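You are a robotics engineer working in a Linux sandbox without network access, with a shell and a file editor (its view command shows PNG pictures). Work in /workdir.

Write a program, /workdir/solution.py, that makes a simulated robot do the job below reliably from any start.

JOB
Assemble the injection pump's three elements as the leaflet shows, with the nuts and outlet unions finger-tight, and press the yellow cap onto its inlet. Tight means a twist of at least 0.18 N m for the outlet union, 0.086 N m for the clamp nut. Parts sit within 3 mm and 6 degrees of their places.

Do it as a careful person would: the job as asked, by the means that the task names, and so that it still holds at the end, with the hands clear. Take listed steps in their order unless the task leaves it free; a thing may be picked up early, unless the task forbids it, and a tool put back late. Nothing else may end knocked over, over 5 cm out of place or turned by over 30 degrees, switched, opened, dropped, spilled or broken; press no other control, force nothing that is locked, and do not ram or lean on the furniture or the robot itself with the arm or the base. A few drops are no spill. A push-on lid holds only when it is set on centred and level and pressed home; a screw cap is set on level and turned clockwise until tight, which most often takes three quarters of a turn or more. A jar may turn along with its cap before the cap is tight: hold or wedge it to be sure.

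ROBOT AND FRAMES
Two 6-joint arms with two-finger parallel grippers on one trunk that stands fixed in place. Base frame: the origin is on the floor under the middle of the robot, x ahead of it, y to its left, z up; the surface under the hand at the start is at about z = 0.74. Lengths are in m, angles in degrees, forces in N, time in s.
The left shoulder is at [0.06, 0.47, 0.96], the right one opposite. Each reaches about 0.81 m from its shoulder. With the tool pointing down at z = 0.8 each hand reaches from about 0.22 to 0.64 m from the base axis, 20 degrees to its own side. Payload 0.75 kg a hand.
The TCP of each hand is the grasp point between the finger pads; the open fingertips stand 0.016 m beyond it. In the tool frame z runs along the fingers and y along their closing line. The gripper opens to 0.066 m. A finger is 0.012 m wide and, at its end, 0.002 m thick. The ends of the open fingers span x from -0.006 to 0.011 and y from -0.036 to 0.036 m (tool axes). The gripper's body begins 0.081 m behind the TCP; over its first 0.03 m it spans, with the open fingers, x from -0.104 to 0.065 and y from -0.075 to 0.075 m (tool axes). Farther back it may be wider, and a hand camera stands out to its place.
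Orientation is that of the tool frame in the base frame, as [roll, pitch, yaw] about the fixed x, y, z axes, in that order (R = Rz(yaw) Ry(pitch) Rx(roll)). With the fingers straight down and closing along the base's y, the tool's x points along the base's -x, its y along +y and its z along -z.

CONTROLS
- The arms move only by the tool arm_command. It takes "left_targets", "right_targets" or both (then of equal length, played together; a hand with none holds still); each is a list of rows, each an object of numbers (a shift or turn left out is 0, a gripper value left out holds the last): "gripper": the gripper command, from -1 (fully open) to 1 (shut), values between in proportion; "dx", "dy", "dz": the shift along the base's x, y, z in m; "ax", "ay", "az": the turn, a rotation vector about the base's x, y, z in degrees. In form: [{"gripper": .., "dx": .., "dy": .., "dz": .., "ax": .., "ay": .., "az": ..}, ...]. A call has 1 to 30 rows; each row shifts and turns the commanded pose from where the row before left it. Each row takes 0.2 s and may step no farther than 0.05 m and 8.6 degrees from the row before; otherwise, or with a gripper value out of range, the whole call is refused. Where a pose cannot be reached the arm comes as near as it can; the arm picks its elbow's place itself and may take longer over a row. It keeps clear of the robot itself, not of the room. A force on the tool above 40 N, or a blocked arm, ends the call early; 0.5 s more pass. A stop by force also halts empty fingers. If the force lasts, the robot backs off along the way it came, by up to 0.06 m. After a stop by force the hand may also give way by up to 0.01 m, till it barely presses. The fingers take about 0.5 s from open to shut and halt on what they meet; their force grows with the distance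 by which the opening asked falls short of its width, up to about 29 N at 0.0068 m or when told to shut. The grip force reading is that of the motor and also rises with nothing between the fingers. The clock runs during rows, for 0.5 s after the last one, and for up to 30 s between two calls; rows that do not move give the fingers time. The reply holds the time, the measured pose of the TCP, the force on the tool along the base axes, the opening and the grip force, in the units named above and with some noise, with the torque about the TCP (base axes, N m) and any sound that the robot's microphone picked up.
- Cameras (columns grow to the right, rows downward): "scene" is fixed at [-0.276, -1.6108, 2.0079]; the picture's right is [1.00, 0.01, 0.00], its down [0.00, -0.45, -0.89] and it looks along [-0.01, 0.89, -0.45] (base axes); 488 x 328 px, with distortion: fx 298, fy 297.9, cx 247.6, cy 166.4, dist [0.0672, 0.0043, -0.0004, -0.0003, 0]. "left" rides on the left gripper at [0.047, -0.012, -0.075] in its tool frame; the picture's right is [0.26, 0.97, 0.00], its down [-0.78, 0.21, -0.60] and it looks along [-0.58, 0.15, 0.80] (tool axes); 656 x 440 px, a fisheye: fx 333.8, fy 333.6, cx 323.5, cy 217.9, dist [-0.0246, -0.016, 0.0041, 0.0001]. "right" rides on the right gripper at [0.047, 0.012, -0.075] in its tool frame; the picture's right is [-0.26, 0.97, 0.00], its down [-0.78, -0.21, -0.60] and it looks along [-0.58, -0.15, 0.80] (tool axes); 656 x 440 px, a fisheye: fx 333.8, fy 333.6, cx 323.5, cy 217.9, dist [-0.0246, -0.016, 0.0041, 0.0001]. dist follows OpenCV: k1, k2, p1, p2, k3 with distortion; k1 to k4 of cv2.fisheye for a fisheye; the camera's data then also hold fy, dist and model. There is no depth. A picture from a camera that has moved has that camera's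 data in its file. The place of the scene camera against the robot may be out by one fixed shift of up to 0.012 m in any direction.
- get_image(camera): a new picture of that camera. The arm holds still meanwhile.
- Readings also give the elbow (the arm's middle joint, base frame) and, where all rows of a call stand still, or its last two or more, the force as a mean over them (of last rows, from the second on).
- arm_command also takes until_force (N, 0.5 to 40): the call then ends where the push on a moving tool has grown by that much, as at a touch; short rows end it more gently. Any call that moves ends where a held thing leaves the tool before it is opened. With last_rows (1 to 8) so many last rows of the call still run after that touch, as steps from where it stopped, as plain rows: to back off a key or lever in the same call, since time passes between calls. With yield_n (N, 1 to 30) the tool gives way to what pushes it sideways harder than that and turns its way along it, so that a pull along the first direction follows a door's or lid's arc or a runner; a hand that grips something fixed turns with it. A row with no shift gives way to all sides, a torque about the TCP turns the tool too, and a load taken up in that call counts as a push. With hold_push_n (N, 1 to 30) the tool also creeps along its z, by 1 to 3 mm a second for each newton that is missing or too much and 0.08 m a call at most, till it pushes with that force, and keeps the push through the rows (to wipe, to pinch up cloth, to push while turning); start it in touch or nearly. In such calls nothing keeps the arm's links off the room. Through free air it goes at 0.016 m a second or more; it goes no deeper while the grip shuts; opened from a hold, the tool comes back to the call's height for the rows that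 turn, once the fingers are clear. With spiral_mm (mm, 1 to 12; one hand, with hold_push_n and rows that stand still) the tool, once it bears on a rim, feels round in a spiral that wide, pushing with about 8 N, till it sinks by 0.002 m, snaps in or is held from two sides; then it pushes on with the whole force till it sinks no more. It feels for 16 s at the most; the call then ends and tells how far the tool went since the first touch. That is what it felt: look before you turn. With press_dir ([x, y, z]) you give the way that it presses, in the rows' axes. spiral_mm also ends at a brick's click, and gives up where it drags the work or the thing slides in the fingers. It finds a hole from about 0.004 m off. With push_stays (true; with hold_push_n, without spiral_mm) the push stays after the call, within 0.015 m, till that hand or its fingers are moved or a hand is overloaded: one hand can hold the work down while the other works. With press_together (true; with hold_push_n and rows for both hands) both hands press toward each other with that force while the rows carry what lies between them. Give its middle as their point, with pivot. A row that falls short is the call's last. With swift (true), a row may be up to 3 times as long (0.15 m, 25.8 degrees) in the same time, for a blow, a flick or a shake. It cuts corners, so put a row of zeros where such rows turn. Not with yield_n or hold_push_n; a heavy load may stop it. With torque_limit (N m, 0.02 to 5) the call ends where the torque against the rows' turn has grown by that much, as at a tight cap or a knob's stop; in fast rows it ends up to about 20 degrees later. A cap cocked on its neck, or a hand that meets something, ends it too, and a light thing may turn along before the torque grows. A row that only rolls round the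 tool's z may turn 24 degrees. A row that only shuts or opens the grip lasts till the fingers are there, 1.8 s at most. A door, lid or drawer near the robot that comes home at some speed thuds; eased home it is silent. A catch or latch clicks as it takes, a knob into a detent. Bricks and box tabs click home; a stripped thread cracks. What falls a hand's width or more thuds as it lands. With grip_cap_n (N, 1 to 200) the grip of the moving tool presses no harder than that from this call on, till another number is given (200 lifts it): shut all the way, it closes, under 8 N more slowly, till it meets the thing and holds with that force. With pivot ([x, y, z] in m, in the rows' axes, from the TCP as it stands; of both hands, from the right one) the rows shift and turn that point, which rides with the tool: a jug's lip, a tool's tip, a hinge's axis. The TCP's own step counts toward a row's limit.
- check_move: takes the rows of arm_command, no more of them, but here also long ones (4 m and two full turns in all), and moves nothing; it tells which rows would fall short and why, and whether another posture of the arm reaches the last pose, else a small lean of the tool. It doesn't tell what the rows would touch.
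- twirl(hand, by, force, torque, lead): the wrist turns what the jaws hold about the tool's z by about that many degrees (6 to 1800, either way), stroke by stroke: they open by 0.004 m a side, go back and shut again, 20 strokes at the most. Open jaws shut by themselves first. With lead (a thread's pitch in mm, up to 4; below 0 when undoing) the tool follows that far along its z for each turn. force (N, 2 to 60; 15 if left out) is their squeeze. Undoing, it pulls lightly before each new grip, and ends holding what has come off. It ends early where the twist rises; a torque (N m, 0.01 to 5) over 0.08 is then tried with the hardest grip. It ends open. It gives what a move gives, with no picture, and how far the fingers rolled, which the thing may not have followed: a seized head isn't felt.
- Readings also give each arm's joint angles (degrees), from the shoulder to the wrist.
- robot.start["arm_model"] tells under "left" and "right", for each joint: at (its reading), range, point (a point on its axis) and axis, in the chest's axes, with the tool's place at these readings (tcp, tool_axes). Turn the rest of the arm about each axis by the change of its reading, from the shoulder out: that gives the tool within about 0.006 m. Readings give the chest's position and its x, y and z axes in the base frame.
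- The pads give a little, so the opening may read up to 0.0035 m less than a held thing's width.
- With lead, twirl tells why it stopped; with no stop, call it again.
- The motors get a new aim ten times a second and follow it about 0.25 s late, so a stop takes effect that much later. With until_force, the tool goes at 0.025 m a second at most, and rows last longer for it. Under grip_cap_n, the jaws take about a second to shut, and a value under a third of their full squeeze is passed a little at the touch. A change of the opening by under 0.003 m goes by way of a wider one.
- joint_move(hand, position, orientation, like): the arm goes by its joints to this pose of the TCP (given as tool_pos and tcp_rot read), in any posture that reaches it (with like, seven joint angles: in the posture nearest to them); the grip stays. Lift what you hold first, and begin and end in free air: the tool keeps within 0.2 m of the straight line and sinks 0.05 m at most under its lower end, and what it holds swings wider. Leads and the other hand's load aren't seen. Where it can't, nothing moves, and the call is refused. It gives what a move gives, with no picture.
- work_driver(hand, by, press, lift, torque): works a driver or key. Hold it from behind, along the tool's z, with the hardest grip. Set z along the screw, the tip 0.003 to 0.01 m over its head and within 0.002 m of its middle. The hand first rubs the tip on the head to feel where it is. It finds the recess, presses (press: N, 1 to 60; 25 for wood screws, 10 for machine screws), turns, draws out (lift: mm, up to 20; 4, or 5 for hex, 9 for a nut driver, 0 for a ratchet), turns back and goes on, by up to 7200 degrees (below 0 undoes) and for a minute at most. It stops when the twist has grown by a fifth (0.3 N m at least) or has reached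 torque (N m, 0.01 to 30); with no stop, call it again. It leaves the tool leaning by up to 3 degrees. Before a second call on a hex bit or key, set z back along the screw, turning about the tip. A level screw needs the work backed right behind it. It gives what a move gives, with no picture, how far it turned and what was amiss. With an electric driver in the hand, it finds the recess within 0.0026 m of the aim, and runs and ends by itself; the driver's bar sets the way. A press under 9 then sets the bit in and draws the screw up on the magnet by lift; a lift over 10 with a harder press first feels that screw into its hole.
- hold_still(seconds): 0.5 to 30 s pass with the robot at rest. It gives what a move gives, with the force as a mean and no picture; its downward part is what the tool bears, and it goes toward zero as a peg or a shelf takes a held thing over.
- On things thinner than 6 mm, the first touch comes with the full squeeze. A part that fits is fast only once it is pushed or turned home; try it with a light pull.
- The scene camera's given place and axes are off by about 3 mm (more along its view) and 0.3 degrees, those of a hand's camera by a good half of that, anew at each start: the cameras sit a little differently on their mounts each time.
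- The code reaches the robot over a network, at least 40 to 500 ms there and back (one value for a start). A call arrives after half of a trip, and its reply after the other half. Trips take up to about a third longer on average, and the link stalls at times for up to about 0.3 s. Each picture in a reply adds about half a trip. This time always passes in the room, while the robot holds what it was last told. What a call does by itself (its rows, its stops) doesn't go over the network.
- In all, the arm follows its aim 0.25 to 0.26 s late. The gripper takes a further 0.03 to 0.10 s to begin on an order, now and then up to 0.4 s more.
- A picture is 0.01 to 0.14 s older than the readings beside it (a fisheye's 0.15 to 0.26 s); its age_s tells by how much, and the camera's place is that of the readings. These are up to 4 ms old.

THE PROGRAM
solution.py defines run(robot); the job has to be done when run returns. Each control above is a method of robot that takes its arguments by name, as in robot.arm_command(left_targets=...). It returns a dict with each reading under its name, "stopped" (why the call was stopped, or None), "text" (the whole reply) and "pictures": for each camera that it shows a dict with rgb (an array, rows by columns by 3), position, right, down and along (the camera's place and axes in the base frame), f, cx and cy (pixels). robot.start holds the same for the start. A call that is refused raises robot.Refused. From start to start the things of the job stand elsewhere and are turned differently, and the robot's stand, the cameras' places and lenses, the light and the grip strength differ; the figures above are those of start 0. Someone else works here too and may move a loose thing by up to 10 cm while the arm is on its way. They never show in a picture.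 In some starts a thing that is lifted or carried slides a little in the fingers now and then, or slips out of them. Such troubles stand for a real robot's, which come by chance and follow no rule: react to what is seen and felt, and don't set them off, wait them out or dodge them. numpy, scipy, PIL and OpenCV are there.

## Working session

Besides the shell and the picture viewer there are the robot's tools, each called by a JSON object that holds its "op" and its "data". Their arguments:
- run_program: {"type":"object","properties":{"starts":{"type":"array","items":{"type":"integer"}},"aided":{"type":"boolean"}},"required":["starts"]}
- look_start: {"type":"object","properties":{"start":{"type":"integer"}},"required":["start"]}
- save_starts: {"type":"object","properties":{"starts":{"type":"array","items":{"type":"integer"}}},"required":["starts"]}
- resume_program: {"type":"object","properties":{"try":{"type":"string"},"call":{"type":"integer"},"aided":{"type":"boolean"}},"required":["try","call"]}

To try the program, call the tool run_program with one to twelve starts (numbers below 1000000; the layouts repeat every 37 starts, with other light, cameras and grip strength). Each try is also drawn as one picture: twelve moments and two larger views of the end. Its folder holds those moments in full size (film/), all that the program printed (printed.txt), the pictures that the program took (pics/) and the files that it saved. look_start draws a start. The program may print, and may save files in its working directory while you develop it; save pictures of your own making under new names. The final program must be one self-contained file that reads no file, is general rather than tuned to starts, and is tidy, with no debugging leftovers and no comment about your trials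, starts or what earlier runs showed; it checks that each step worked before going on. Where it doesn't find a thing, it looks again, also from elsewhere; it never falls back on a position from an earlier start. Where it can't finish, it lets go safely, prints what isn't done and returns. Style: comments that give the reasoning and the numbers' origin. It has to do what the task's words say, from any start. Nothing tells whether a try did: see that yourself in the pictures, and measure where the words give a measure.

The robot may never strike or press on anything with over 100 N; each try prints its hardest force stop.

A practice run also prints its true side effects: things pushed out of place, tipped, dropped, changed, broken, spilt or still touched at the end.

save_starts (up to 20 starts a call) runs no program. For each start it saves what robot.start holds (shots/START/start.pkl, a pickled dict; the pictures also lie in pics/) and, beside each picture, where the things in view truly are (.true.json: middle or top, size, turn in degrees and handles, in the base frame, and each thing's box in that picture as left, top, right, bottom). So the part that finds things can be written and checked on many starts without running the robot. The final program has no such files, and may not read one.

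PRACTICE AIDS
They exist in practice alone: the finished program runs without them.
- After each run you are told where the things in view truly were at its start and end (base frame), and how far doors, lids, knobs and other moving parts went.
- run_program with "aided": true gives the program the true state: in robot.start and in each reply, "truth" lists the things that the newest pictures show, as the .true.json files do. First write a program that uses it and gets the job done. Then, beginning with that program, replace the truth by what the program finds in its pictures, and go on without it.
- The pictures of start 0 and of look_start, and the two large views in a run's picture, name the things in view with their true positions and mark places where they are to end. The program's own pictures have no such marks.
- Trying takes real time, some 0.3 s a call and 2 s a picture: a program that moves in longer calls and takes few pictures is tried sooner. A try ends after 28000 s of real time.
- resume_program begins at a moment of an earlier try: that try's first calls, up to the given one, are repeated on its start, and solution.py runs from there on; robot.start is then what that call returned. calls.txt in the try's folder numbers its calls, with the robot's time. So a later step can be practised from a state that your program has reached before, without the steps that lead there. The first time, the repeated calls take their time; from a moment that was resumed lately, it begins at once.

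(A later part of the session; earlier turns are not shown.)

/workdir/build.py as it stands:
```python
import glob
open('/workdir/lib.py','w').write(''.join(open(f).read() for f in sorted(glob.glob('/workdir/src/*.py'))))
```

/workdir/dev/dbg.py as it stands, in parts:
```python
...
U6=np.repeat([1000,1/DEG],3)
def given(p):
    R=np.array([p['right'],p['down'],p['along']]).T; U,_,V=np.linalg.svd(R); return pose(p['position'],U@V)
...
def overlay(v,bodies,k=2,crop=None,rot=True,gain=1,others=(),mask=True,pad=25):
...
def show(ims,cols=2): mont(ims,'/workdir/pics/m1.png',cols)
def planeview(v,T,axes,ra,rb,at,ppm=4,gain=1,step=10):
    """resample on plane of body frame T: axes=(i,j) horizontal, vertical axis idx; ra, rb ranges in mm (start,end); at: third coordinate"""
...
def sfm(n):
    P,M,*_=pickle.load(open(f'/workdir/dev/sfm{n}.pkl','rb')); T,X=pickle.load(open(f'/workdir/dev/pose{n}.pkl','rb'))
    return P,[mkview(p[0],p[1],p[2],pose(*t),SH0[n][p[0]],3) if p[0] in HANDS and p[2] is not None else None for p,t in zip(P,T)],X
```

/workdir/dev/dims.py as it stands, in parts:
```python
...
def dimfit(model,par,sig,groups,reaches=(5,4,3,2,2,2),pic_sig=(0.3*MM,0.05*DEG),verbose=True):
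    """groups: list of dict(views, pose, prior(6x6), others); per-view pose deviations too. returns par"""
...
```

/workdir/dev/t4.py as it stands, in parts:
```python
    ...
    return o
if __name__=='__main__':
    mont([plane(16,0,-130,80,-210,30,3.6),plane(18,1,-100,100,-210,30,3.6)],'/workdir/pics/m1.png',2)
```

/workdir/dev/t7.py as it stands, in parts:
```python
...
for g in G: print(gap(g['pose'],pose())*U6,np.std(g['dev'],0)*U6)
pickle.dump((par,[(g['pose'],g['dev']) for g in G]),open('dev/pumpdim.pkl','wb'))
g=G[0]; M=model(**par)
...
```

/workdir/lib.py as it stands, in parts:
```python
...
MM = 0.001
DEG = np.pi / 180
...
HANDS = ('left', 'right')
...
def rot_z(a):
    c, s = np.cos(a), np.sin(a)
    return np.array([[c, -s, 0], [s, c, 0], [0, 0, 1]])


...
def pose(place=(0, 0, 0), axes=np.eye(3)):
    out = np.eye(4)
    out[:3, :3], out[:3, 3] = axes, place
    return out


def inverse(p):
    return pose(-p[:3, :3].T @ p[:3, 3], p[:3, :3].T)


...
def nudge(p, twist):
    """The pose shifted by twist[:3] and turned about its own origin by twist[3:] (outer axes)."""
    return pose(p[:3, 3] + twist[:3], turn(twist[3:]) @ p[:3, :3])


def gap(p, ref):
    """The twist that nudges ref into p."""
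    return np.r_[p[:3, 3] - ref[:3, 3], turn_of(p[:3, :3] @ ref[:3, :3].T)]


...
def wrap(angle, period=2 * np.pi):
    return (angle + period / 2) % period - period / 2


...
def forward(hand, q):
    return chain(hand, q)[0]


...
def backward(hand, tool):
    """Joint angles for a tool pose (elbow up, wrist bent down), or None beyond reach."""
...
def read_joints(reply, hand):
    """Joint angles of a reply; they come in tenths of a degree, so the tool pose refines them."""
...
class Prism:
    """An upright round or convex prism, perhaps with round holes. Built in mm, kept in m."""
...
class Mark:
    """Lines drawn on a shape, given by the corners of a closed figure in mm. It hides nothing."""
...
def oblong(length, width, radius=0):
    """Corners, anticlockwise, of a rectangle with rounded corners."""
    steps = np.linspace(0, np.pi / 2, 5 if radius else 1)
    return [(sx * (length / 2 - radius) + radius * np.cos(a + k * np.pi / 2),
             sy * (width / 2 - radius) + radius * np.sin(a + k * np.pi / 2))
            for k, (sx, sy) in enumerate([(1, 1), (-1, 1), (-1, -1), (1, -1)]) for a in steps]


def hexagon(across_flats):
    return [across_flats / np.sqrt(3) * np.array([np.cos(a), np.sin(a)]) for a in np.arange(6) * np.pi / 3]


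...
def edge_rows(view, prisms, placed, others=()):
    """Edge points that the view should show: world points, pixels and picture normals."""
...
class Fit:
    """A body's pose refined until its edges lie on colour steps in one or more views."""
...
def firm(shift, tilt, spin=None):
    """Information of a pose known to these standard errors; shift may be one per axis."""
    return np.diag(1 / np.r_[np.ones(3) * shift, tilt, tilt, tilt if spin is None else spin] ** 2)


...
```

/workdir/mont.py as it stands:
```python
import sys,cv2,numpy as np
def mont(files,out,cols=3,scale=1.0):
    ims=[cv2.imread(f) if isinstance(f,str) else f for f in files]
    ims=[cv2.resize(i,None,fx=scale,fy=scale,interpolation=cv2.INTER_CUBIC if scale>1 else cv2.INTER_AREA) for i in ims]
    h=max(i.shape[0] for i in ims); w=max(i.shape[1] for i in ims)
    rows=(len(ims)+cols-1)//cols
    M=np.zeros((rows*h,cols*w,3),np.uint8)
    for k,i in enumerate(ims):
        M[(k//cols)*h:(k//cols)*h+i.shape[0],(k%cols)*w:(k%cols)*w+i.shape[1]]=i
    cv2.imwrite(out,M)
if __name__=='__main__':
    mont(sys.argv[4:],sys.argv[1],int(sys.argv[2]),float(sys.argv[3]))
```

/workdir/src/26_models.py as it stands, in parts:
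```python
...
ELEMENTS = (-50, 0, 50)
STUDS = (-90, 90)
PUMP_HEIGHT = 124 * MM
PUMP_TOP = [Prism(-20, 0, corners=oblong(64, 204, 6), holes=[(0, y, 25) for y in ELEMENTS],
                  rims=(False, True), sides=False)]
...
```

View /workdir/pics/m1.png

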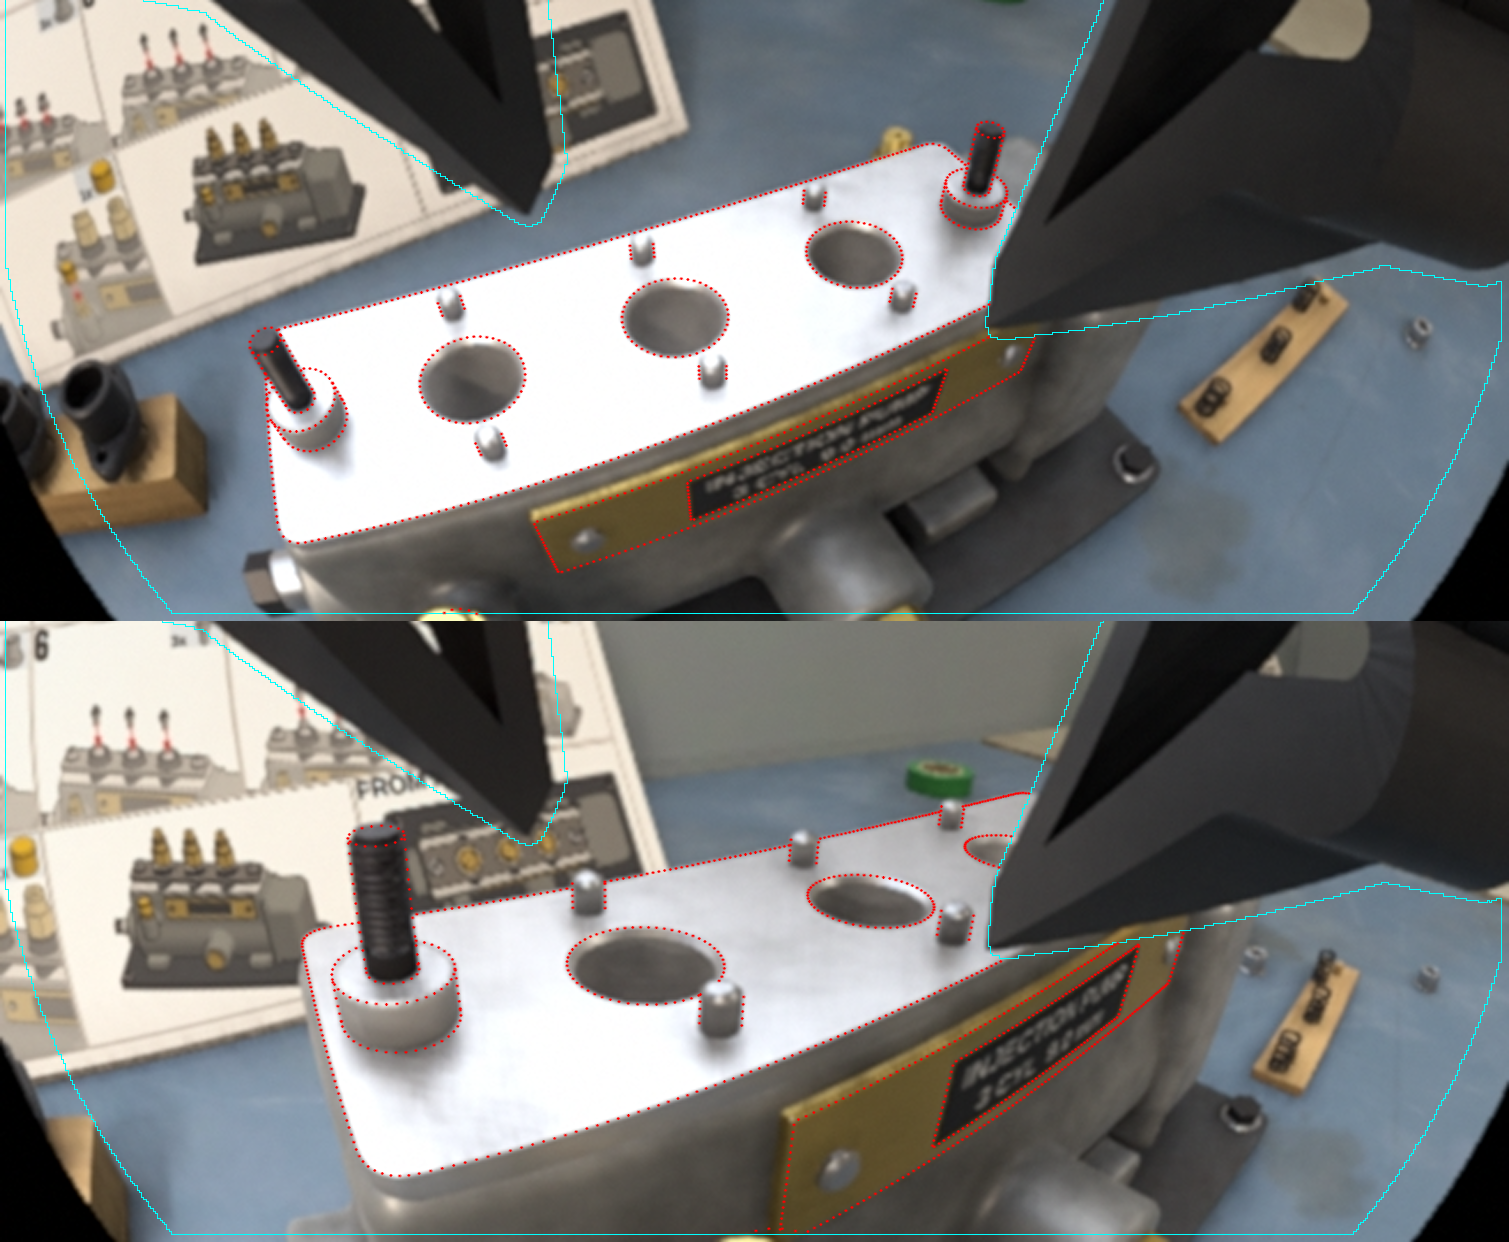

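```bash
cd /workdir; python3 - <<'E'
s=open('src/26_models.py').read()
i=s.index('PUMP_TOP = [')
s=s[:i]+'''PLAIN = dict(rims=(False, False), sides=False)     # in the way, but with no sharp edges to go by
INLET = (-58.4, 68.8)
PUMP = [Prism(-20, 0, corners=oblong(63.1, 204.3, 5.3), holes=[(0, y, 25) for y in ELEMENTS],
              rims=(False, True), sides=False),
        *[Prism(0, 7.7, 17.7, at=(0, y)) for y in STUDS],
        *[Prism(7.7, 27.2, 7.6, at=(0, y)) for y in STUDS],
        *[Prism(0, 6, 5.8, at=(x, y), rims=(False, False)) for x in (-21, 21) for y in ELEMENTS],
        Mark([(-35.4, y, z) for y, z in ((47.5, -8.4), (-91.2, -8.4), (-91.2, -36.9), (47.5, -36.9))]),
        Mark([(-35.4, y, z) for y, z in ((13.1, -13.3), (-57.1, -13.3), (-57.1, -33.3), (13.1, -33.3))]),
        Prism(-14, -2.1, 11.5, at=INLET, rims=(False, True)),
        Prism(-50, -14, 26, at=INLET, **PLAIN),
        Prism(-116, -8, corners=oblong(70, 208), **PLAIN),
        Prism(-116, -42, corners=oblong(86, 208), **PLAIN),
        Prism(-116, -4, corners=oblong(90, 58), at=(0, -133), **PLAIN),
        Prism(-95, -55, corners=oblong(50, 40), at=(-60, -22), **PLAIN),
        Prism(-95, -50, corners=oblong(40, 40), at=(0, 124), **PLAIN)]

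'''
open('src/26_models.py','w').write(s)
E
python3 build.py
cat > dev/t8.py <<'E'
from dims import *
def model(w,l,r,y,z):
    return [Prism(-124,z,corners=oblong(w,l,r),at=(0,y),rims=(False,True),sides=False)]+PUMP
_,old=pickle.load(open('dev/pumpdim.pkl','rb'))
G=[]
for n in (0,1):
    P,V,X=sfm(n); T=old[n][0]
    vs=[v for v in V if v is not None and np.linalg.norm(v.camera[:3,3]-T[:3,3])<0.36 and v.camera[2,3]>0.93 and len(edge_rows(v,model(156,310,10,-20,-116)[:1],T,[(PUMP,T)])[0])>70]
    G.append(dict(views=vs,pose=T,prior=firm(0.0005,0.003))); print(len(vs))
par=dimfit(model,dict(w=156,l=310,r=10,y=-20,z=-116),{'*':5},G,reaches=(9,7,5,3,2,2))
for g in G: print(gap(g['pose'],pose())*U6,np.std(g['dev'],0)*U6)
g=G[0]; M=model(**par)
show([overlay(g['views'][i],[(M,nudge(g['pose'],g['dev'][i]))],1.15) for i in (3,6,10,-1)],2)
E
time python3 dev/t8.py
```

```text
16
10
w=156.28(0.17) l=306.61(0.16) r=9.16(0.35) y=-17.46(0.09) z=-120.12(0.18) | match 0.693 bleed 0.23 views 26
[565.02  29.33 863.01  -0.1    0.41  -0.12] [0.34 0.19 0.19 0.02 0.01 0.03]
[557.21  25.52 864.61   0.05   0.03  -0.35] [0.15 0.11 0.12 0.01 0.01 0.01]
real	0m17.966s
user	0m14.373s
sys	0m3.970s
```

View /workdir/pics/m1.png

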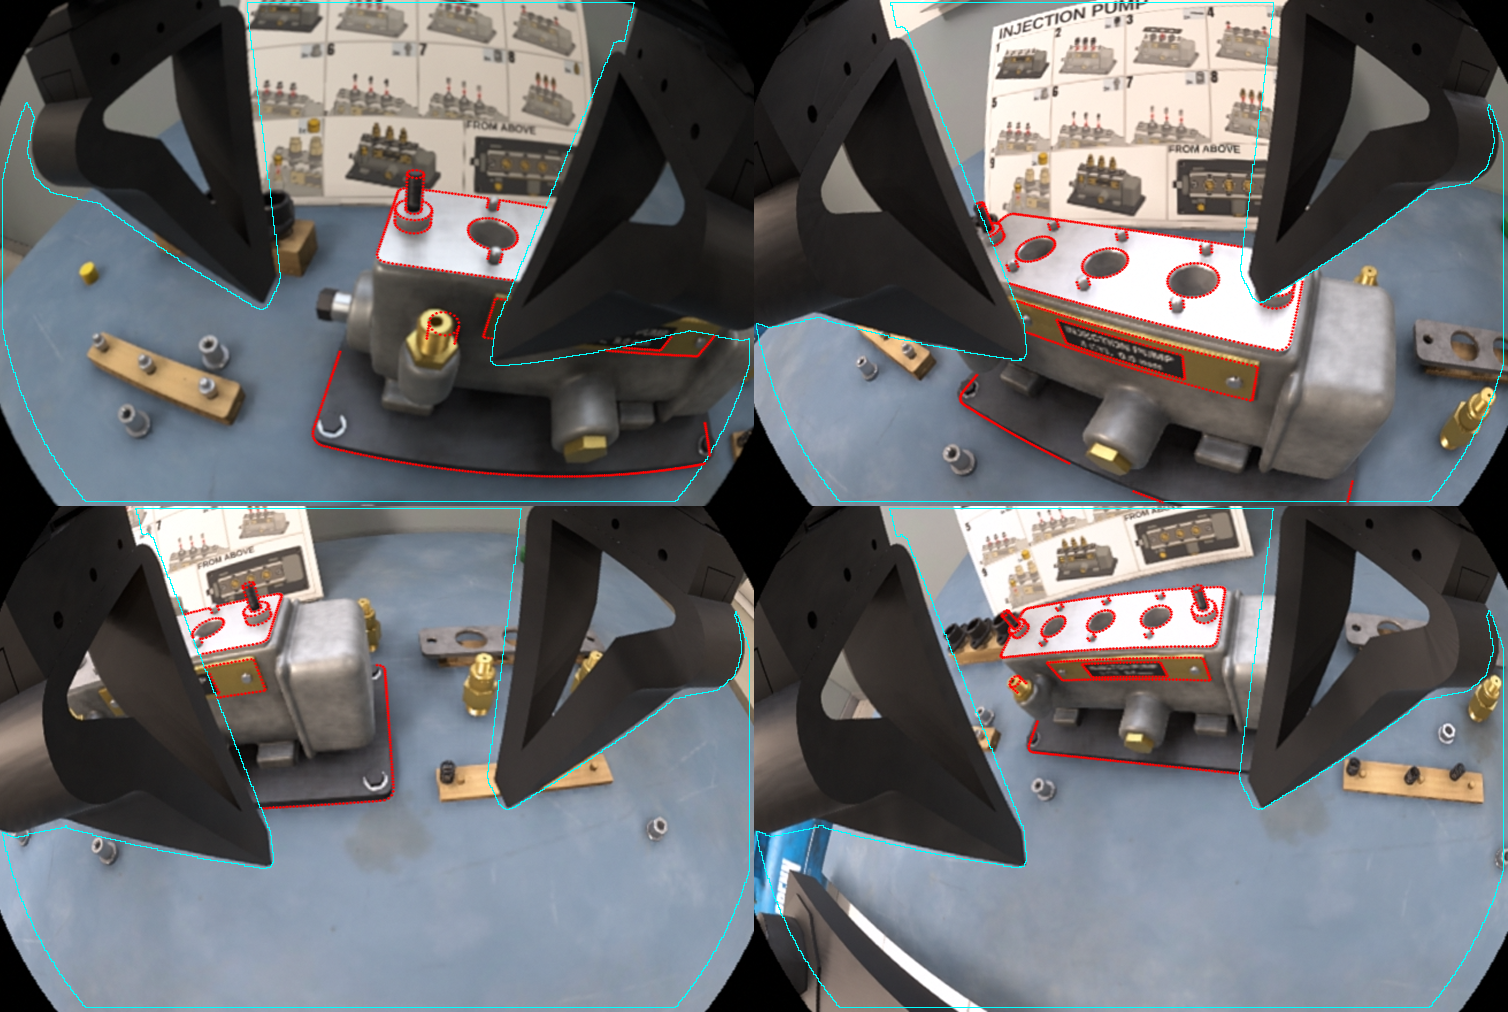

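```bash
cd /workdir; cat > dev/t8.py <<'E'
from dims import *
def model(w,l,r,y,z,z0):
    return [Prism(z0,z,corners=oblong(w,l,r),at=(0,y),sides=False)]+PUMP
_,old=pickle.load(open('dev/pumpdim.pkl','rb'))
G=[];ims=[]
for n in (0,1):
    P,V,X=sfm(n); T=old[n][0]
    vs=[v for v in V if v is not None and np.linalg.norm(v.camera[:3,3]-T[:3,3])<0.36 and len(edge_rows(v,model(156,306,10,-17.5,-118,-124)[:1],T,[(PUMP,T)])[0])>120]
    G.append(dict(views=vs,pose=T,prior=firm(0.0005,0.003))); print(len(vs))
    if n==0:
        I=T@pose([-0.0575,0.070,0])
        for i in (33,35,37,9,39,71,4,40):
            v=V[i]; d=I[:3,3]-v.camera[:3,3]; a=np.arctan2(d[1],d[0]); print(i,np.degrees([a,np.arctan2(-d[2],np.hypot(*d[:2]))]),np.linalg.norm(d))
            ims.append(planeview(v,I@pose(axes=rot_z(a)),(1,2),(22,-22),(12,-40),0,8,1.1,5))
par=dimfit(model,dict(w=156,l=306,r=9,y=-17.5,z=-118,z0=-124),{'*':2},G,reaches=(3,2,2))
show(ims,4)
E
time python3 dev/t8.py
```

```text
25
33 [52.28 39.03] 0.11504761337671127
35 [69.89 22.04] 0.16225238009680945
37 [22.95 47.82] 0.14088722392128264
9 [77.84 38.73] 0.21017978316211555
39 [22.15  6.02] 0.20197006769873882
71 [55.5   9.12] 0.24526823674848594
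4 [19.97 53.13] 0.15532627468395013
40 [24.66  4.84] 0.2175037553515059
21
w=155.82(0.12) l=305.85(0.11) r=8.75(0.19) y=-17.38(0.06) z=-121.71(0.07) z0=-121.71(0.07) | match 0.733 bleed 0.30 views 46
real	0m16.548s
user	0m13.578s
sys	0m3.333s
```

View /workdir/pics/m1.png

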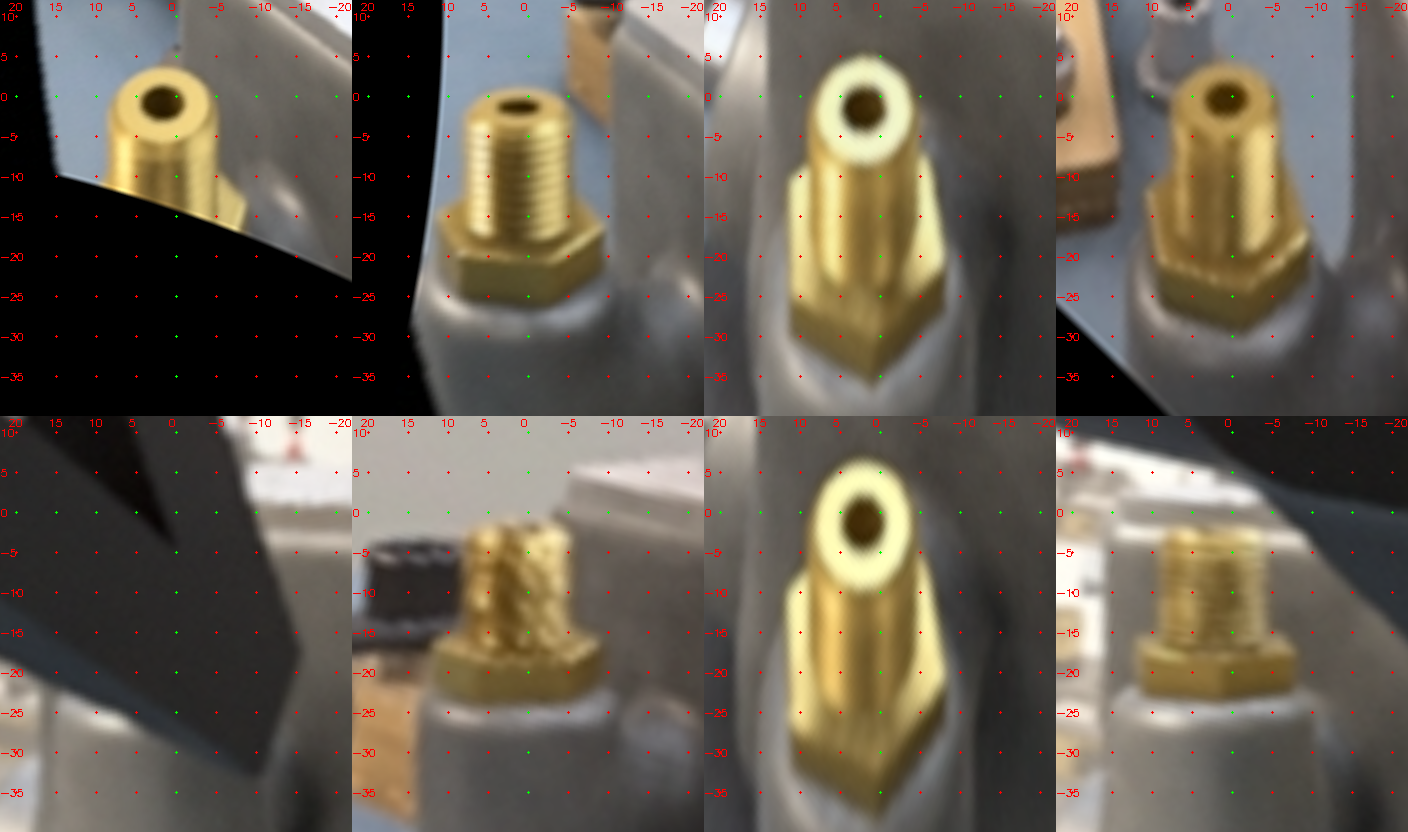

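```bash
cd /workdir; cat > dev/t8.py <<'E'
from dims import *
def model(ix,iy,d,iz,dt,ib,hz,hz0,af):
    return [Prism(hz,iz-1,d,at=(ix,iy),rims=(False,False)),Prism(iz-1,iz,dt,at=(ix,iy),holes=[(0,0,ib)],rims=(False,True),sides=False),
            Prism(hz0,hz,corners=hexagon(af)@rot_z(90*DEG)[:2,:2],at=(ix,iy))]+PUMP[:13]
_,old=pickle.load(open('dev/pumpdim.pkl','rb'))
G=[];ims=[]
par=dict(ix=-58,iy=72,d=13.5,iz=-2,dt=11.8,ib=5.5,hz=-16,hz0=-22,af=19)
for n in (0,1):
    P,V,X=sfm(n); T=old[n][0]
    vs=[v for v in V if v is not None and np.linalg.norm(v.camera[:3,3]-T[:3,3])<0.25 and len(edge_rows(v,model(**par)[:3],T,[(PUMP[:13],T)])[0])>40]
    G.append(dict(views=vs,pose=T,prior=firm(0.0005,0.003))); print(len(vs))
par=dimfit(model,par,{'*':2},G,reaches=(3,2,2))
g=G[0]; M=model(**par)
show([overlay(g['views'][i],[(M[:3],nudge(g['pose'],g['dev'][i]))],4,'auto',pad=8) for i in range(0,10)],5)
E
time python3 dev/t8.py
```

```text
19
15
ix=-57.97(0.03) iy=72.06(0.04) d=13.81(0.07) iz=-2.01(0.04) dt=11.49(0.06) ib=5.54(0.08) hz=-16.45(0.05) hz0=-22.00(0.06) af=18.83(0.05) | match 0.746 bleed 0.18 views 34
real	0m18.130s
user	0m14.815s
sys	0m4.140s
```

View /workdir/pics/m1.png

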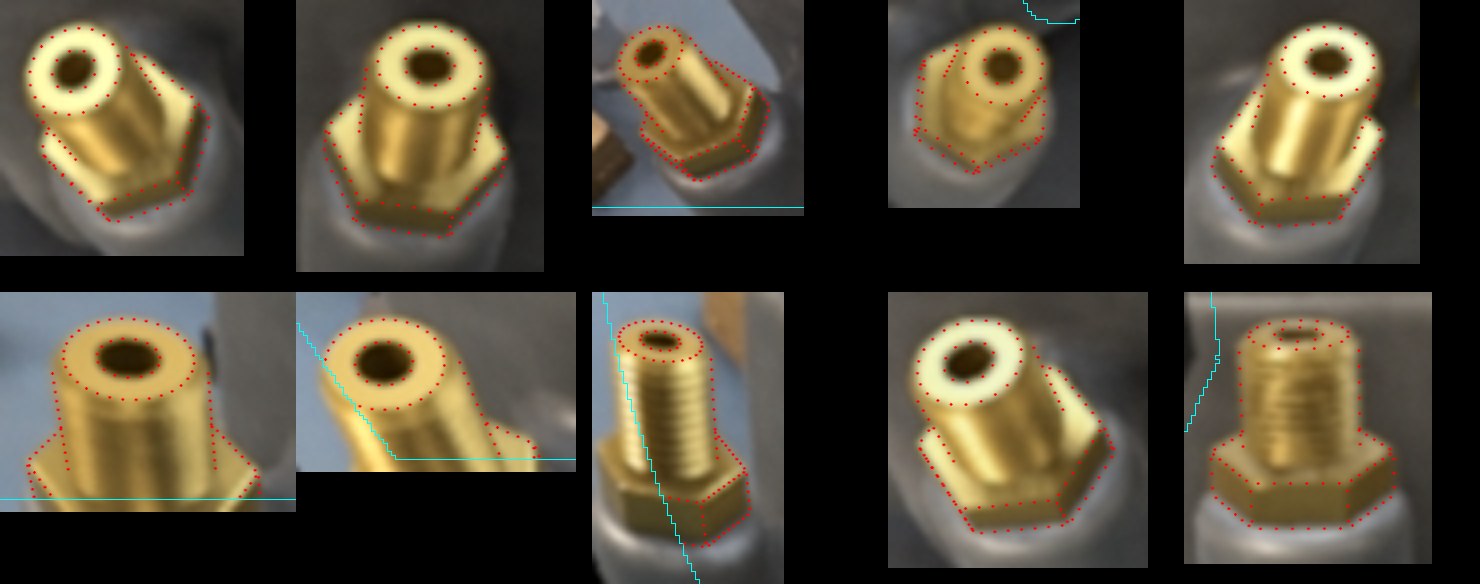

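```bash
cd /workdir; python3 - <<'E'
s=open('src/26_models.py').read()
s=s.replace("INLET = (-58.4, 68.8)","INLET = (-58, 72)")
s=s.replace("""        Prism(-14, -2.1, 11.5, at=INLET, rims=(False, True)),
        Prism(-50, -14, 26, at=INLET, **PLAIN),
""","""        Prism(-3, -2, 11.5, at=INLET, holes=[(0, 0, 5.5)], rims=(False, True), sides=False),
        Prism(-16.4, -3, 13.8, at=INLET, rims=(False, False)),
        Prism(-22, -16.4, corners=np.fliplr(hexagon(18.8))[::-1], at=INLET),
        Prism(-50, -22, 26, at=INLET, **PLAIN),
        Prism(-124, -118, corners=oblong(156, 306), at=(0, -17.5), **PLAIN),
""")
open('src/26_models.py','w').write(s)
E
python3 build.py
cat > dev/t9.py <<'E'
from dbg import *
from scipy.optimize import least_squares
_,old=pickle.load(open('dev/pumpdim.pkl','rb'))
out={}
for n in (0,1):
    P,V,X=sfm(n); T=old[n][0]; S=[]
    M={h:np.mean([gap(inverse(forward(h,read_joints(p[2],h)))@given(p[1]),inverse(forward(h,read_joints(P[[q[0] for q in P].index(h)][2],h)))@given(P[[q[0] for q in P].index(h)][1])) for p in P if p[0]==h],0) for h in HANDS}
    M={h:nudge(inverse(forward(h,read_joints(P[[q[0] for q in P].index(h)][2],h)))@given(P[[q[0] for q in P].index(h)][1]),M[h]) for h in HANDS}
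    for h in HANDS: print('mount scatter',np.std([gap(inverse(forward(h,read_joints(p[2],h)))@given(p[1]),M[h]) for p in P if p[0]==h],0)*U6)
    for i,(p,v) in enumerate(zip(P,V)):
        if v is None: continue
        h=p[0]; tool=given(p[1])@inverse(M[h]); q=backward(h,tool); qr=read_joints(p[2],h)
        if qr[4]<0: q=q*[1,1,1,1,-1,1]; q[[3,5]]+=np.pi
        q=qr+wrap(q-qr)
        if abs(qr[4])<8*DEG: q=qr
        f=Fit([v],PUMP,T,firm(0.005,0.03)) if np.linalg.norm(v.camera[:3,3]-T[:3,3])<0.35 else None
        S.append((i,h,q,v.camera,None if f is None or f.count<200 or f.match<0.55 else (inverse(v.camera)@f.pose,f.information)))
    out[n]=(S,M,T)
pickle.dump(out,open('dev/sight.pkl','wb'))
E
time python3 dev/t9.py
cat > dev/t10.py <<'E'
from dbg import *
from scipy.optimize import least_squares
out=pickle.load(open('dev/sight.pkl','rb'))
def cam(x,h,q,M): 
    k=12*HANDS.index(h); return forward(h,q+x[k:k+6])@nudge(M[h],x[k+6:k+12])
def solve(S,M,T):
    W=[]
    for i,h,q,c,s in S:
        lever=(c@s[0])[:3,3]-c[:3,3]; B=np.eye(6); B[:3,3:]=-np.cross(np.eye(3),lever).T*-1
        N=B@np.diag(np.r_[[0.2*MM]*3,[0.04*DEG]*3]**2)@B.T
        W.append(np.linalg.cholesky(np.linalg.inv(2*np.linalg.inv(s[1]+np.eye(6))+N)).T)
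    sig=np.r_[np.tile(np.r_[np.array([.7,.7,.7,2.5,2.5,2.5])*DEG,[2.2*MM]*3,[.15*DEG]*3],2),[0.1,0.1,0.002],0.0005,0.0005,1]
    def f(x):
        Pp=nudge(pose([0.565,0.03,0.864]),x[24:])
        return np.concatenate([w@gap(cam(x,h,q,M)@s[0],Pp) for w,(i,h,q,c,s) in zip(W,S)]+[x/sig])
    r=least_squares(f,np.zeros(30),x_scale=sig.clip(0,0.01),loss='soft_l1',f_scale=2)
    return r.x,np.sqrt(np.diag(np.linalg.inv(r.jac.T@r.jac))),r.fun[:-30].reshape(-1,6)
K=np.r_[np.tile(np.r_[[1/DEG]*6,[1000]*3,[1/DEG]*3],2),U6]
if __name__=='__main__':
  for n in (0,1):
    S,M,T=out[n]; S1=[s for s in S if s[4] is not None]
    x,sd,res=solve(S1,M,T); print(len(S1),'rms',res.std())
    for a in (slice(0,12),slice(12,24),slice(24,30)): print((x*K)[a],'\n   sd',(sd*K)[a])
    Pp=nudge(pose([0.565,0.03,0.864]),x[24:])
    for h in HANDS:
        e=np.array([gap(cam(x,h,q,M),Pp@inverse(T)@c)*U6 for i,hh,q,c,s in S if hh==h]); print(h,'vs sfm mean',e.mean(0),'sd',e.std(0))
        e=np.array([gap(cam(x,h,q,M)@s[0],Pp)*U6 for i,hh,q,c,s in S1 if hh==h and np.linalg.norm(s[0][:3,3])<0.21]); print(h,len(e),'pump',e.mean(0),'sd',e.std(0))
E
python3 dev/t10.py
```

```text
mount scatter [0.33 0.29 0.26 0.04 0.03 0.03]
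mount scatter [0.57 0.23 0.5  0.08 0.13 0.06]Traceback (most recent call last):
  File "/workdir/dev/t9.py", line 14, in <module>
    q=qr+wrap(q-qr)
              ~^~~
TypeError: unsupported operand type(s) for -: 'NoneType' and 'float'

real	0m7.226s
user	0m5.404s
sys	0m2.006s
Traceback (most recent call last):
  File "/workdir/dev/t10.py", line 3, in <module>
    out=pickle.load(open('dev/sight.pkl','rb'))
                    ~~~~^^^^^^^^^^^^^^^^^^^^^^
FileNotFoundError: [Errno 2] No such file or directory: 'dev/sight.pkl'
```

```bash
cd /workdir; sed -i 's/        if qr\[4\]<0: q=/        if q is None: q=qr.copy()\n        elif qr[4]<0: q=/' dev/t9.py; python3 dev/t9.py; python3 dev/t10.py
```

```text
mount scatter [0.33 0.29 0.26 0.04 0.03 0.03]
mount scatter [0.57 0.23 0.5  0.08 0.13 0.06]
mount scatter [0.46 0.22 0.58 0.08 0.03 0.11]
mount scatter [0.3  0.17 0.32 0.03 0.04 0.03]
43 rms 3.1765706560638116
[ 0.61  0.32 -0.66 -3.66  0.04 -0.33  2.95 -0.99 -2.44  0.03 -0.07  0.  ] 
   sd [0.04 0.07 0.06 0.02 0.04 0.15 0.19 0.23 0.22 0.04 0.03 0.15]
[-0.38 -0.47  0.11  3.24 -3.42 -0.78  3.13  1.72  0.44 -0.18 -0.01 -0.01] 
   sd [0.04 0.1  0.12 0.04 0.06 0.16 0.39 0.38 0.31 0.05 0.05 0.15]
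[ 7.41  7.59 -0.85 -0.02 -0.05  0.55] 
   sd [0.34 0.43 0.57 0.02 0.03 0.05]
left vs sfm mean [ 0.09 -0.18 -0.07 -0.05  0.05  0.01] sd [0.37 0.26 0.4  0.1  0.09 0.05]
left 14 pump [ 0.03 -0.06 -0.12 -0.08 -0.02 -0.07] sd [0.3  0.29 0.28 0.11 0.17 0.09]
right vs sfm mean [-0.83 -0.23  0.39 -0.08 -0.03 -0.04] sd [0.98 0.73 1.08 0.19 0.21 0.1 ]
right 8 pump [-0.52  0.1   0.65  0.06 -0.2  -0.  ] sd [1.46 0.57 1.05 0.3  0.31 0.06]
31 rms 1.5517593784119545
[ 0.35 -0.05 -0.52  0.32 -1.13  1.91  0.16  2.64  0.22 -0.01 -0.04 -0.02] 
   sd [0.04 0.07 0.06 0.03 0.04 0.15 0.27 0.25 0.24 0.05 0.04 0.15]
[ 0.03  0.63 -1.02 -1.88  1.71  2.75 -3.14  2.41  2.47 -0.02 -0.04 -0.  ] 
   sd [0.04 0.09 0.1  0.04 0.07 0.16 0.42 0.38 0.38 0.05 0.05 0.15]
[ 2.78 -3.   -0.53  0.11 -0.07 -0.49] 
   sd [0.31 0.42 0.64 0.04 0.04 0.05]
left vs sfm mean [ 0.13 -0.17  0.02  0.01 -0.05  0.02] sd [0.4  0.3  0.54 0.11 0.09 0.05]
left 8 pump [-0.03  0.06  0.44 -0.03 -0.15 -0.02] sd [0.23 0.34 0.96 0.14 0.18 0.1 ]
right vs sfm mean [ 0.45 -0.13  0.02 -0.03  0.06 -0.01] sd [0.76 0.5  0.68 0.07 0.06 0.06]
right 6 pump [ 0.04 -0.   -0.21  0.03  0.04  0.02] sd [0.65 0.37 0.58 0.07 0.17 0.06]
```

```bash
cd /workdir; cat dev/kfit.py | head -50; cat > dev/t11.py <<'E'
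from t10 import *
S,M,T=out[0]; S1=[s for s in S if s[4] is not None]
x,sd,res=solve(S1,M,T); Pp=nudge(pose([0.565,0.03,0.864]),x[24:])
for (i,h,q,c,s),r in zip(S1,res): print(i,h[0],np.round(q/DEG),'%.1f'%np.linalg.norm(r),gap(cam(x,h,q,M)@s[0],Pp)*U6,'sfm',gap(c@s[0],T)*U6)
E
python3 dev/t11.py
```

```text
import sys; sys.path.insert(0,'/workdir/dev')
from sfm import *
from scipy.optimize import least_squares
np.set_printoptions(suppress=True,precision=2,linewidth=200)
tag=sys.argv[1]
P,M,T0,T,X,tr,cnt,o=pickle.load(open(f'/workdir/dev/sfm{tag}.pkl','rb'))
T1,X1=pickle.load(open(f'/workdir/dev/pose{tag}.pkl','rb'))
def grav(h,q):
    p,R,ax,pt=fk(h,q,True)
    com=[(pt[1]+pt[2])/2,(pt[2]+pt[3])/2,pt[3]+0.07*R[:,2]-0.01*R[:,0]]; m=[0.8,0.7,1.0]; first=[1,2,5]
    return np.array([sum(m[k]*np.cross(com[k]-pt[j],[0,0,-9.81])@ax[j] for k in range(3) if first[k]>=j) for j in range(6)])
D=[]
for i,(c,p,s,t) in enumerate(P):
    if cnt[i]<60: continue
    pt,Rt=pose(s,c); q=ik(c,pt,Rt,joints(s,c)); 
    D.append((i,c,q,pt,Rt,grav(c,q)))
def res(x,mode):
    out=[]; g=x[:7]; R=ex(g[3:6]); c0=np.array([0.55,0,0.8])
    for i,h,q,pt,Rt,tau in D:
        a=x[7:].reshape(2,-1)[int(h=='right')]
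        dq=a[:6]+a[6:12]*tau*mode[0]+a[18:24]*np.tanh(tau/0.05)*mode[1]*np.array([0,0,0,1,1,1])
        p1,R1=fk(h,q+dq)
        C=p1+R1@(Rt.T@(T0[i][0]-pt)+a[12:15]); Q=R1@ex(a[15:18])@Rt.T@T0[i][1]
        C=ex(a[27:30]*mode[2])@(C-SH[h])+SH[h]+a[24:27]*mode[2]; Q=ex(a[27:30]*mode[2])@Q
        Cm=(1+g[6])*R@(T1[i][0]-c0)+c0+g[:3]; Qm=R@T1[i][1]
        out.append(np.r_[(Cm-C)/0.001,rv(Qm@Q.T)/0.004])
    return np.r_[np.ravel(out),x/np.r_[[0.01]*7,np.tile([0.1]*6+[0.05]*6+[0.003]*3+[0.005]*3+[0.02]*6+[0.01]*6,2)]]
for mode in ([0,0,0],[1,0,0],[1,1,0],[1,1,1]):
    r=least_squares(res,np.zeros(67),args=(mode,),loss='soft_l1',x_scale=0.01,max_nfev=12); e=r.fun[:6*len(D)].reshape(-1,6)*([1]*3+[0.229]*3)
    print(mode,'gauge',r.x[:7]*1000,'rms',np.sqrt((e**2).mean(0)))
    for a in r.x[7:].reshape(2,-1): print('  off',np.degrees(a[:6]),'flex',np.degrees(a[6:12]),'cam',a[12:15]*1000,np.degrees(a[15:18]),'\n      lash',np.degrees(a[18:24]),'base',a[24:27]*1000,np.degrees(a[27:30]))
    if mode==[1,1,0] and len(sys.argv)>2:
        for d,k in zip(D,e): print(d[0],d[1][0],k,d[5])
0 l [35. 42. 48. -2. 58.  5.] 2.1 [ 0.56 -0.71 -0.48 -0.41  0.07 -0.1 ] sfm [ 0.59 -0.27 -0.59 -0.36  0.03 -0.14]
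1 l [35. 44. 44.  1. 67. -0.] 1.8 [ 0.18  0.05 -0.25 -0.2   0.2  -0.08] sfm [ 0.3   0.34  0.11 -0.18  0.16 -0.15]
2 l [38. 48. 37. -0. 75.  3.] 2.2 [-0.05 -0.02 -0.3  -0.16  0.25 -0.12] sfm [ 0.32  0.11  0.17 -0.15  0.24 -0.14]
3 l [43. 48. 39. -0. 74.  3.] 1.9 [-0.39  0.02  0.07  0.04  0.25  0.01] sfm [ 0.11  0.21  0.19  0.04  0.3  -0.03]
4 l [46. 49. 41. -0. 81.  6.] 2.2 [-0.13  0.12 -0.46 -0.12  0.09 -0.14] sfm [ 0.19  0.22 -0.1  -0.17  0.14 -0.18]
5 l [42. 37. 64. -7. 73. 43.] 2.3 [ 0.53 -0.14 -0.45 -0.12 -0.18 -0.19] sfm [ 0.42  0.19 -0.29 -0.1  -0.22 -0.19]
6 l [ 29.  30.  76.   7.  67. -33.] 1.5 [ 0.04 -0.18  0.19 -0.14  0.05 -0.12] sfm [ 0.09  0.06 -0.14 -0.06  0.01 -0.15]
7 l [ 49.  28.  62.   1.  91. -41.] 1.4 [ 0.03 -0.18  0.35 -0.05 -0.05 -0.19] sfm [ 0.28 -0.06 -0.18 -0.06  0.07 -0.21]
8 r [39. 47. 43. -2. 56.  5.] 2.1 [-0.57 -0.11  0.76 -0.23 -0.18 -0.15] sfm [-0.35 -0.59  0.9  -0.23 -0.08 -0.2 ]
9 r [43. 49. 38. -1. 63.  3.] 4.9 [ 0.54  0.87  0.36 -0.08 -0.07  0.03] sfm [ 0.09 -0.02  0.29 -0.09  0.03 -0.  ]
10 r [44. 49. 40. -0. 77.  4.] 3.1 [ 0.14 -0.14  0.77 -0.11  0.08 -0.01] sfm [-0.13 -0.21  0.39 -0.12  0.19 -0.  ]
13 l [43. 26. 82.  0. 73. 30.] 1.6 [ 0.44 -0.43 -0.26  0.    0.   -0.14] sfm [ 0.18  0.04 -0.27  0.    0.01 -0.16]
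14 l [35. 48. 34.  1. 98. -0.] 2.0 [-0.39  0.13 -0.15 -0.13  0.35 -0.15] sfm [-0.02  0.24  0.32 -0.07  0.31 -0.17]
29 l [ 47.  28.  81. -34.  68.  63.] 2.0 [ 0.6  -0.17  0.07 -0.16  0.04 -0.12] sfm [-0.07  0.16  0.04 -0.13  0.01 -0.13]
30 l [ 48.  44.  57. -36.  66.  64.] 1.8 [ 0.16  0.11 -0.25  0.02 -0.14  0.08] sfm [ 0.09  0.16  0.04  0.03 -0.18  0.1 ]
31 l [ 51.  67.  15. -43.  95.  79.] 2.3 [-0.03 -0.02  0.2  -0.01 -0.3  -0.15] sfm [-0.27 -0.1   0.42 -0.11 -0.17 -0.02]
32 l [ 37.  34.  80.   9.  25. -16.] 1.4 [ 0.11 -0.15  0.21 -0.02  0.04 -0.03] sfm [ 0.23  0.11 -0.09  0.05 -0.02 -0.12]
33 l [ 50.  46.  57. -37.  50.  57.] 2.0 [-0.14  0.31  0.22 -0.04 -0.05 -0.  ] sfm [-0.01  0.28  0.06 -0.07 -0.03  0.02]
34 l [ 52.  52.  51. -45.  44.  65.] 2.4 [-0.41  0.04  0.07 -0.06 -0.09 -0.  ] sfm [-0.09  0.2   0.13 -0.08 -0.08  0.02]
35 l [ 56.  70.  16. -46.  72.  70.] 4.5 [ 0.28 -0.72  0.15 -0.04 -0.25 -0.17] sfm [-0.08 -0.05  0.13 -0.07 -0.17 -0.04]
36 l [45. 45. 65.  0. 20.  3.] 1.9 [-0.38  0.12  0.11  0.03 -0.02  0.09] sfm [ 0.02  0.22  0.07  0.08 -0.03 -0.01]
37 l [ 49.  46.  49. -20.  75.  32.] 2.2 [ 0.12  0.18 -0.5  -0.04 -0.1  -0.17] sfm [ 0.14  0.06 -0.02 -0.08 -0.08 -0.13]
38 l [ 52.  29.  94. -42.  37.  64.] 1.6 [ 0.   -0.04  0.12  0.03  0.15 -0.04] sfm [-0.08  0.31 -0.33 -0.03  0.14 -0.08]
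39 l [ 63.  36.  88. -59.  47.  99.] 1.5 [ 0.74  0.1  -0.22 -0.09 -0.13 -0.16] sfm [ 0.68  0.14 -0.56 -0.2  -0.12 -0.12]
40 l [ 62.  40.  79. -35.  42.  54.] 1.3 [-0.4   0.14  0.15  0.15 -0.09  0.23] sfm [-0.11  0.24 -0.36  0.04 -0.01  0.22]
41 l [ 60.  39.  89. -33.  53.  73.] 1.9 [ 0.24  0.02  0.5   0.15 -0.61  0.  ] sfm [ 0.01  0.16 -0.12  0.07 -0.55  0.01]
42 l [ 57.  34. 112. -89.  26. 118.] 2.7 [ 0.24 -0.05 -0.92  0.16  0.98 -0.13] sfm [-0.13  0.2  -1.2   0.07  0.93 -0.17]
43 l [ 53.  50.  32. -10. 118.  49.] 1.9 [ 0.47  0.26 -1.05  0.1  -0.18 -0.22] sfm [ 0.52  0.19 -0.51  0.03 -0.11 -0.17]
46 r [43. 26. 82.  1. 74. 29.] 1.9 [-1.54 -0.98  1.36  0.03 -0.23 -0.24] sfm [-0.67 -0.59  0.3  -0.03 -0.1  -0.15]
61 r [ 23.  26.  81.  25.  65. -43.] 4.6 [-0.24 -1.6  -0.89 -0.2   0.48 -0.02] sfm [-0.18 -0.88 -0.12  0.01  0.52  0.12]
62 r [ 29.  42.  56.  26.  62. -43.] 1.4 [ 0.06 -0.28 -0.17 -0.14 -0.06 -0.01] sfm [ 0.14 -0.18  0.02 -0.02 -0.03  0.07]
63 r [ 26.  65.  15.  38.  91. -70.] 33.8 [-6.93 -1.81 -4.58  0.03  0.23  0.13] sfm [-1.14 -0.62 -0.5   0.3  -0.38 -0.12]
64 r [ 40.  37.  70. -17.  38.  30.] 1.8 [-0.45  0.04  0.2   0.03  0.01  0.01] sfm [ 0.04 -0.14  0.01 -0.02  0.09 -0.01]
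65 r [ 34.  45.  55.  27.  50. -41.] 1.8 [ 0.26  0.29  0.09  0.05 -0.15  0.06] sfm [ 0.22 -0.25  0.12  0.08 -0.14  0.08]
66 r [ 36.  51.  47.  32.  43. -46.] 3.4 [ 0.35  0.86  0.18  0.04 -0.19  0.04] sfm [-0.02 -0.39  0.18 -0.01 -0.18 -0.05]
67 r [ 32.  67.  15.  42.  73. -63.] 23.0 [-4.25 -1.03  3.27  0.81 -0.99  0.01] sfm [-2.31 -1.38 -0.24  0.25 -0.48 -0.19]
68 r [43. 45. 61. -5. 28.  5.] 2.3 [-0.17  0.02 -0.41 -0.02 -0.09  0.  ] sfm [-0.03 -0.19 -0.08 -0.01 -0.06  0.02]
69 r [ 36.  56.  27.  17.  88. -23.] 9.0 [-0.1   0.62 -2.4  -0.26  0.49  0.21] sfm [ 0.43 -0.13  0.19 -0.    0.17  0.1 ]
70 r [ 36.  29.  89.  33.  40. -50.] 23.9 [ 3.26  1.39  5.66  0.47 -0.79 -0.12] sfm [ 0.51  0.18 -0.3   0.11 -0.27  0.06]
71 r [ 48.  28.  97.  20.  13. -22.] 3.9 [ 0.06 -0.5  -0.78  0.08 -0.15 -0.06] sfm [ 0.37  0.03 -0.37  0.1  -0.24  0.02]
72 r [ 46.  38.  78.  28.  45. -44.] 5.1 [-0.24 -1.42 -0.02 -0.   -0.56 -0.28] sfm [-0.12 -0.58  0.17  0.04 -0.61 -0.11]
73 r [ 42.  29. 101.  23.  33. -22.] 6.2 [-0.41 -1.19 -0.95 -0.4   1.05 -0.06] sfm [ 0.13 -0.16 -1.04 -0.4   1.01  0.08]
74 r [39. 33. 58. 20. 95.  7.] 3.1 [-1.03 -1.47  1.2  -0.33  0.14 -0.32] sfm [-0.47 -0.62  0.69 -0.25  0.24 -0.16]
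```

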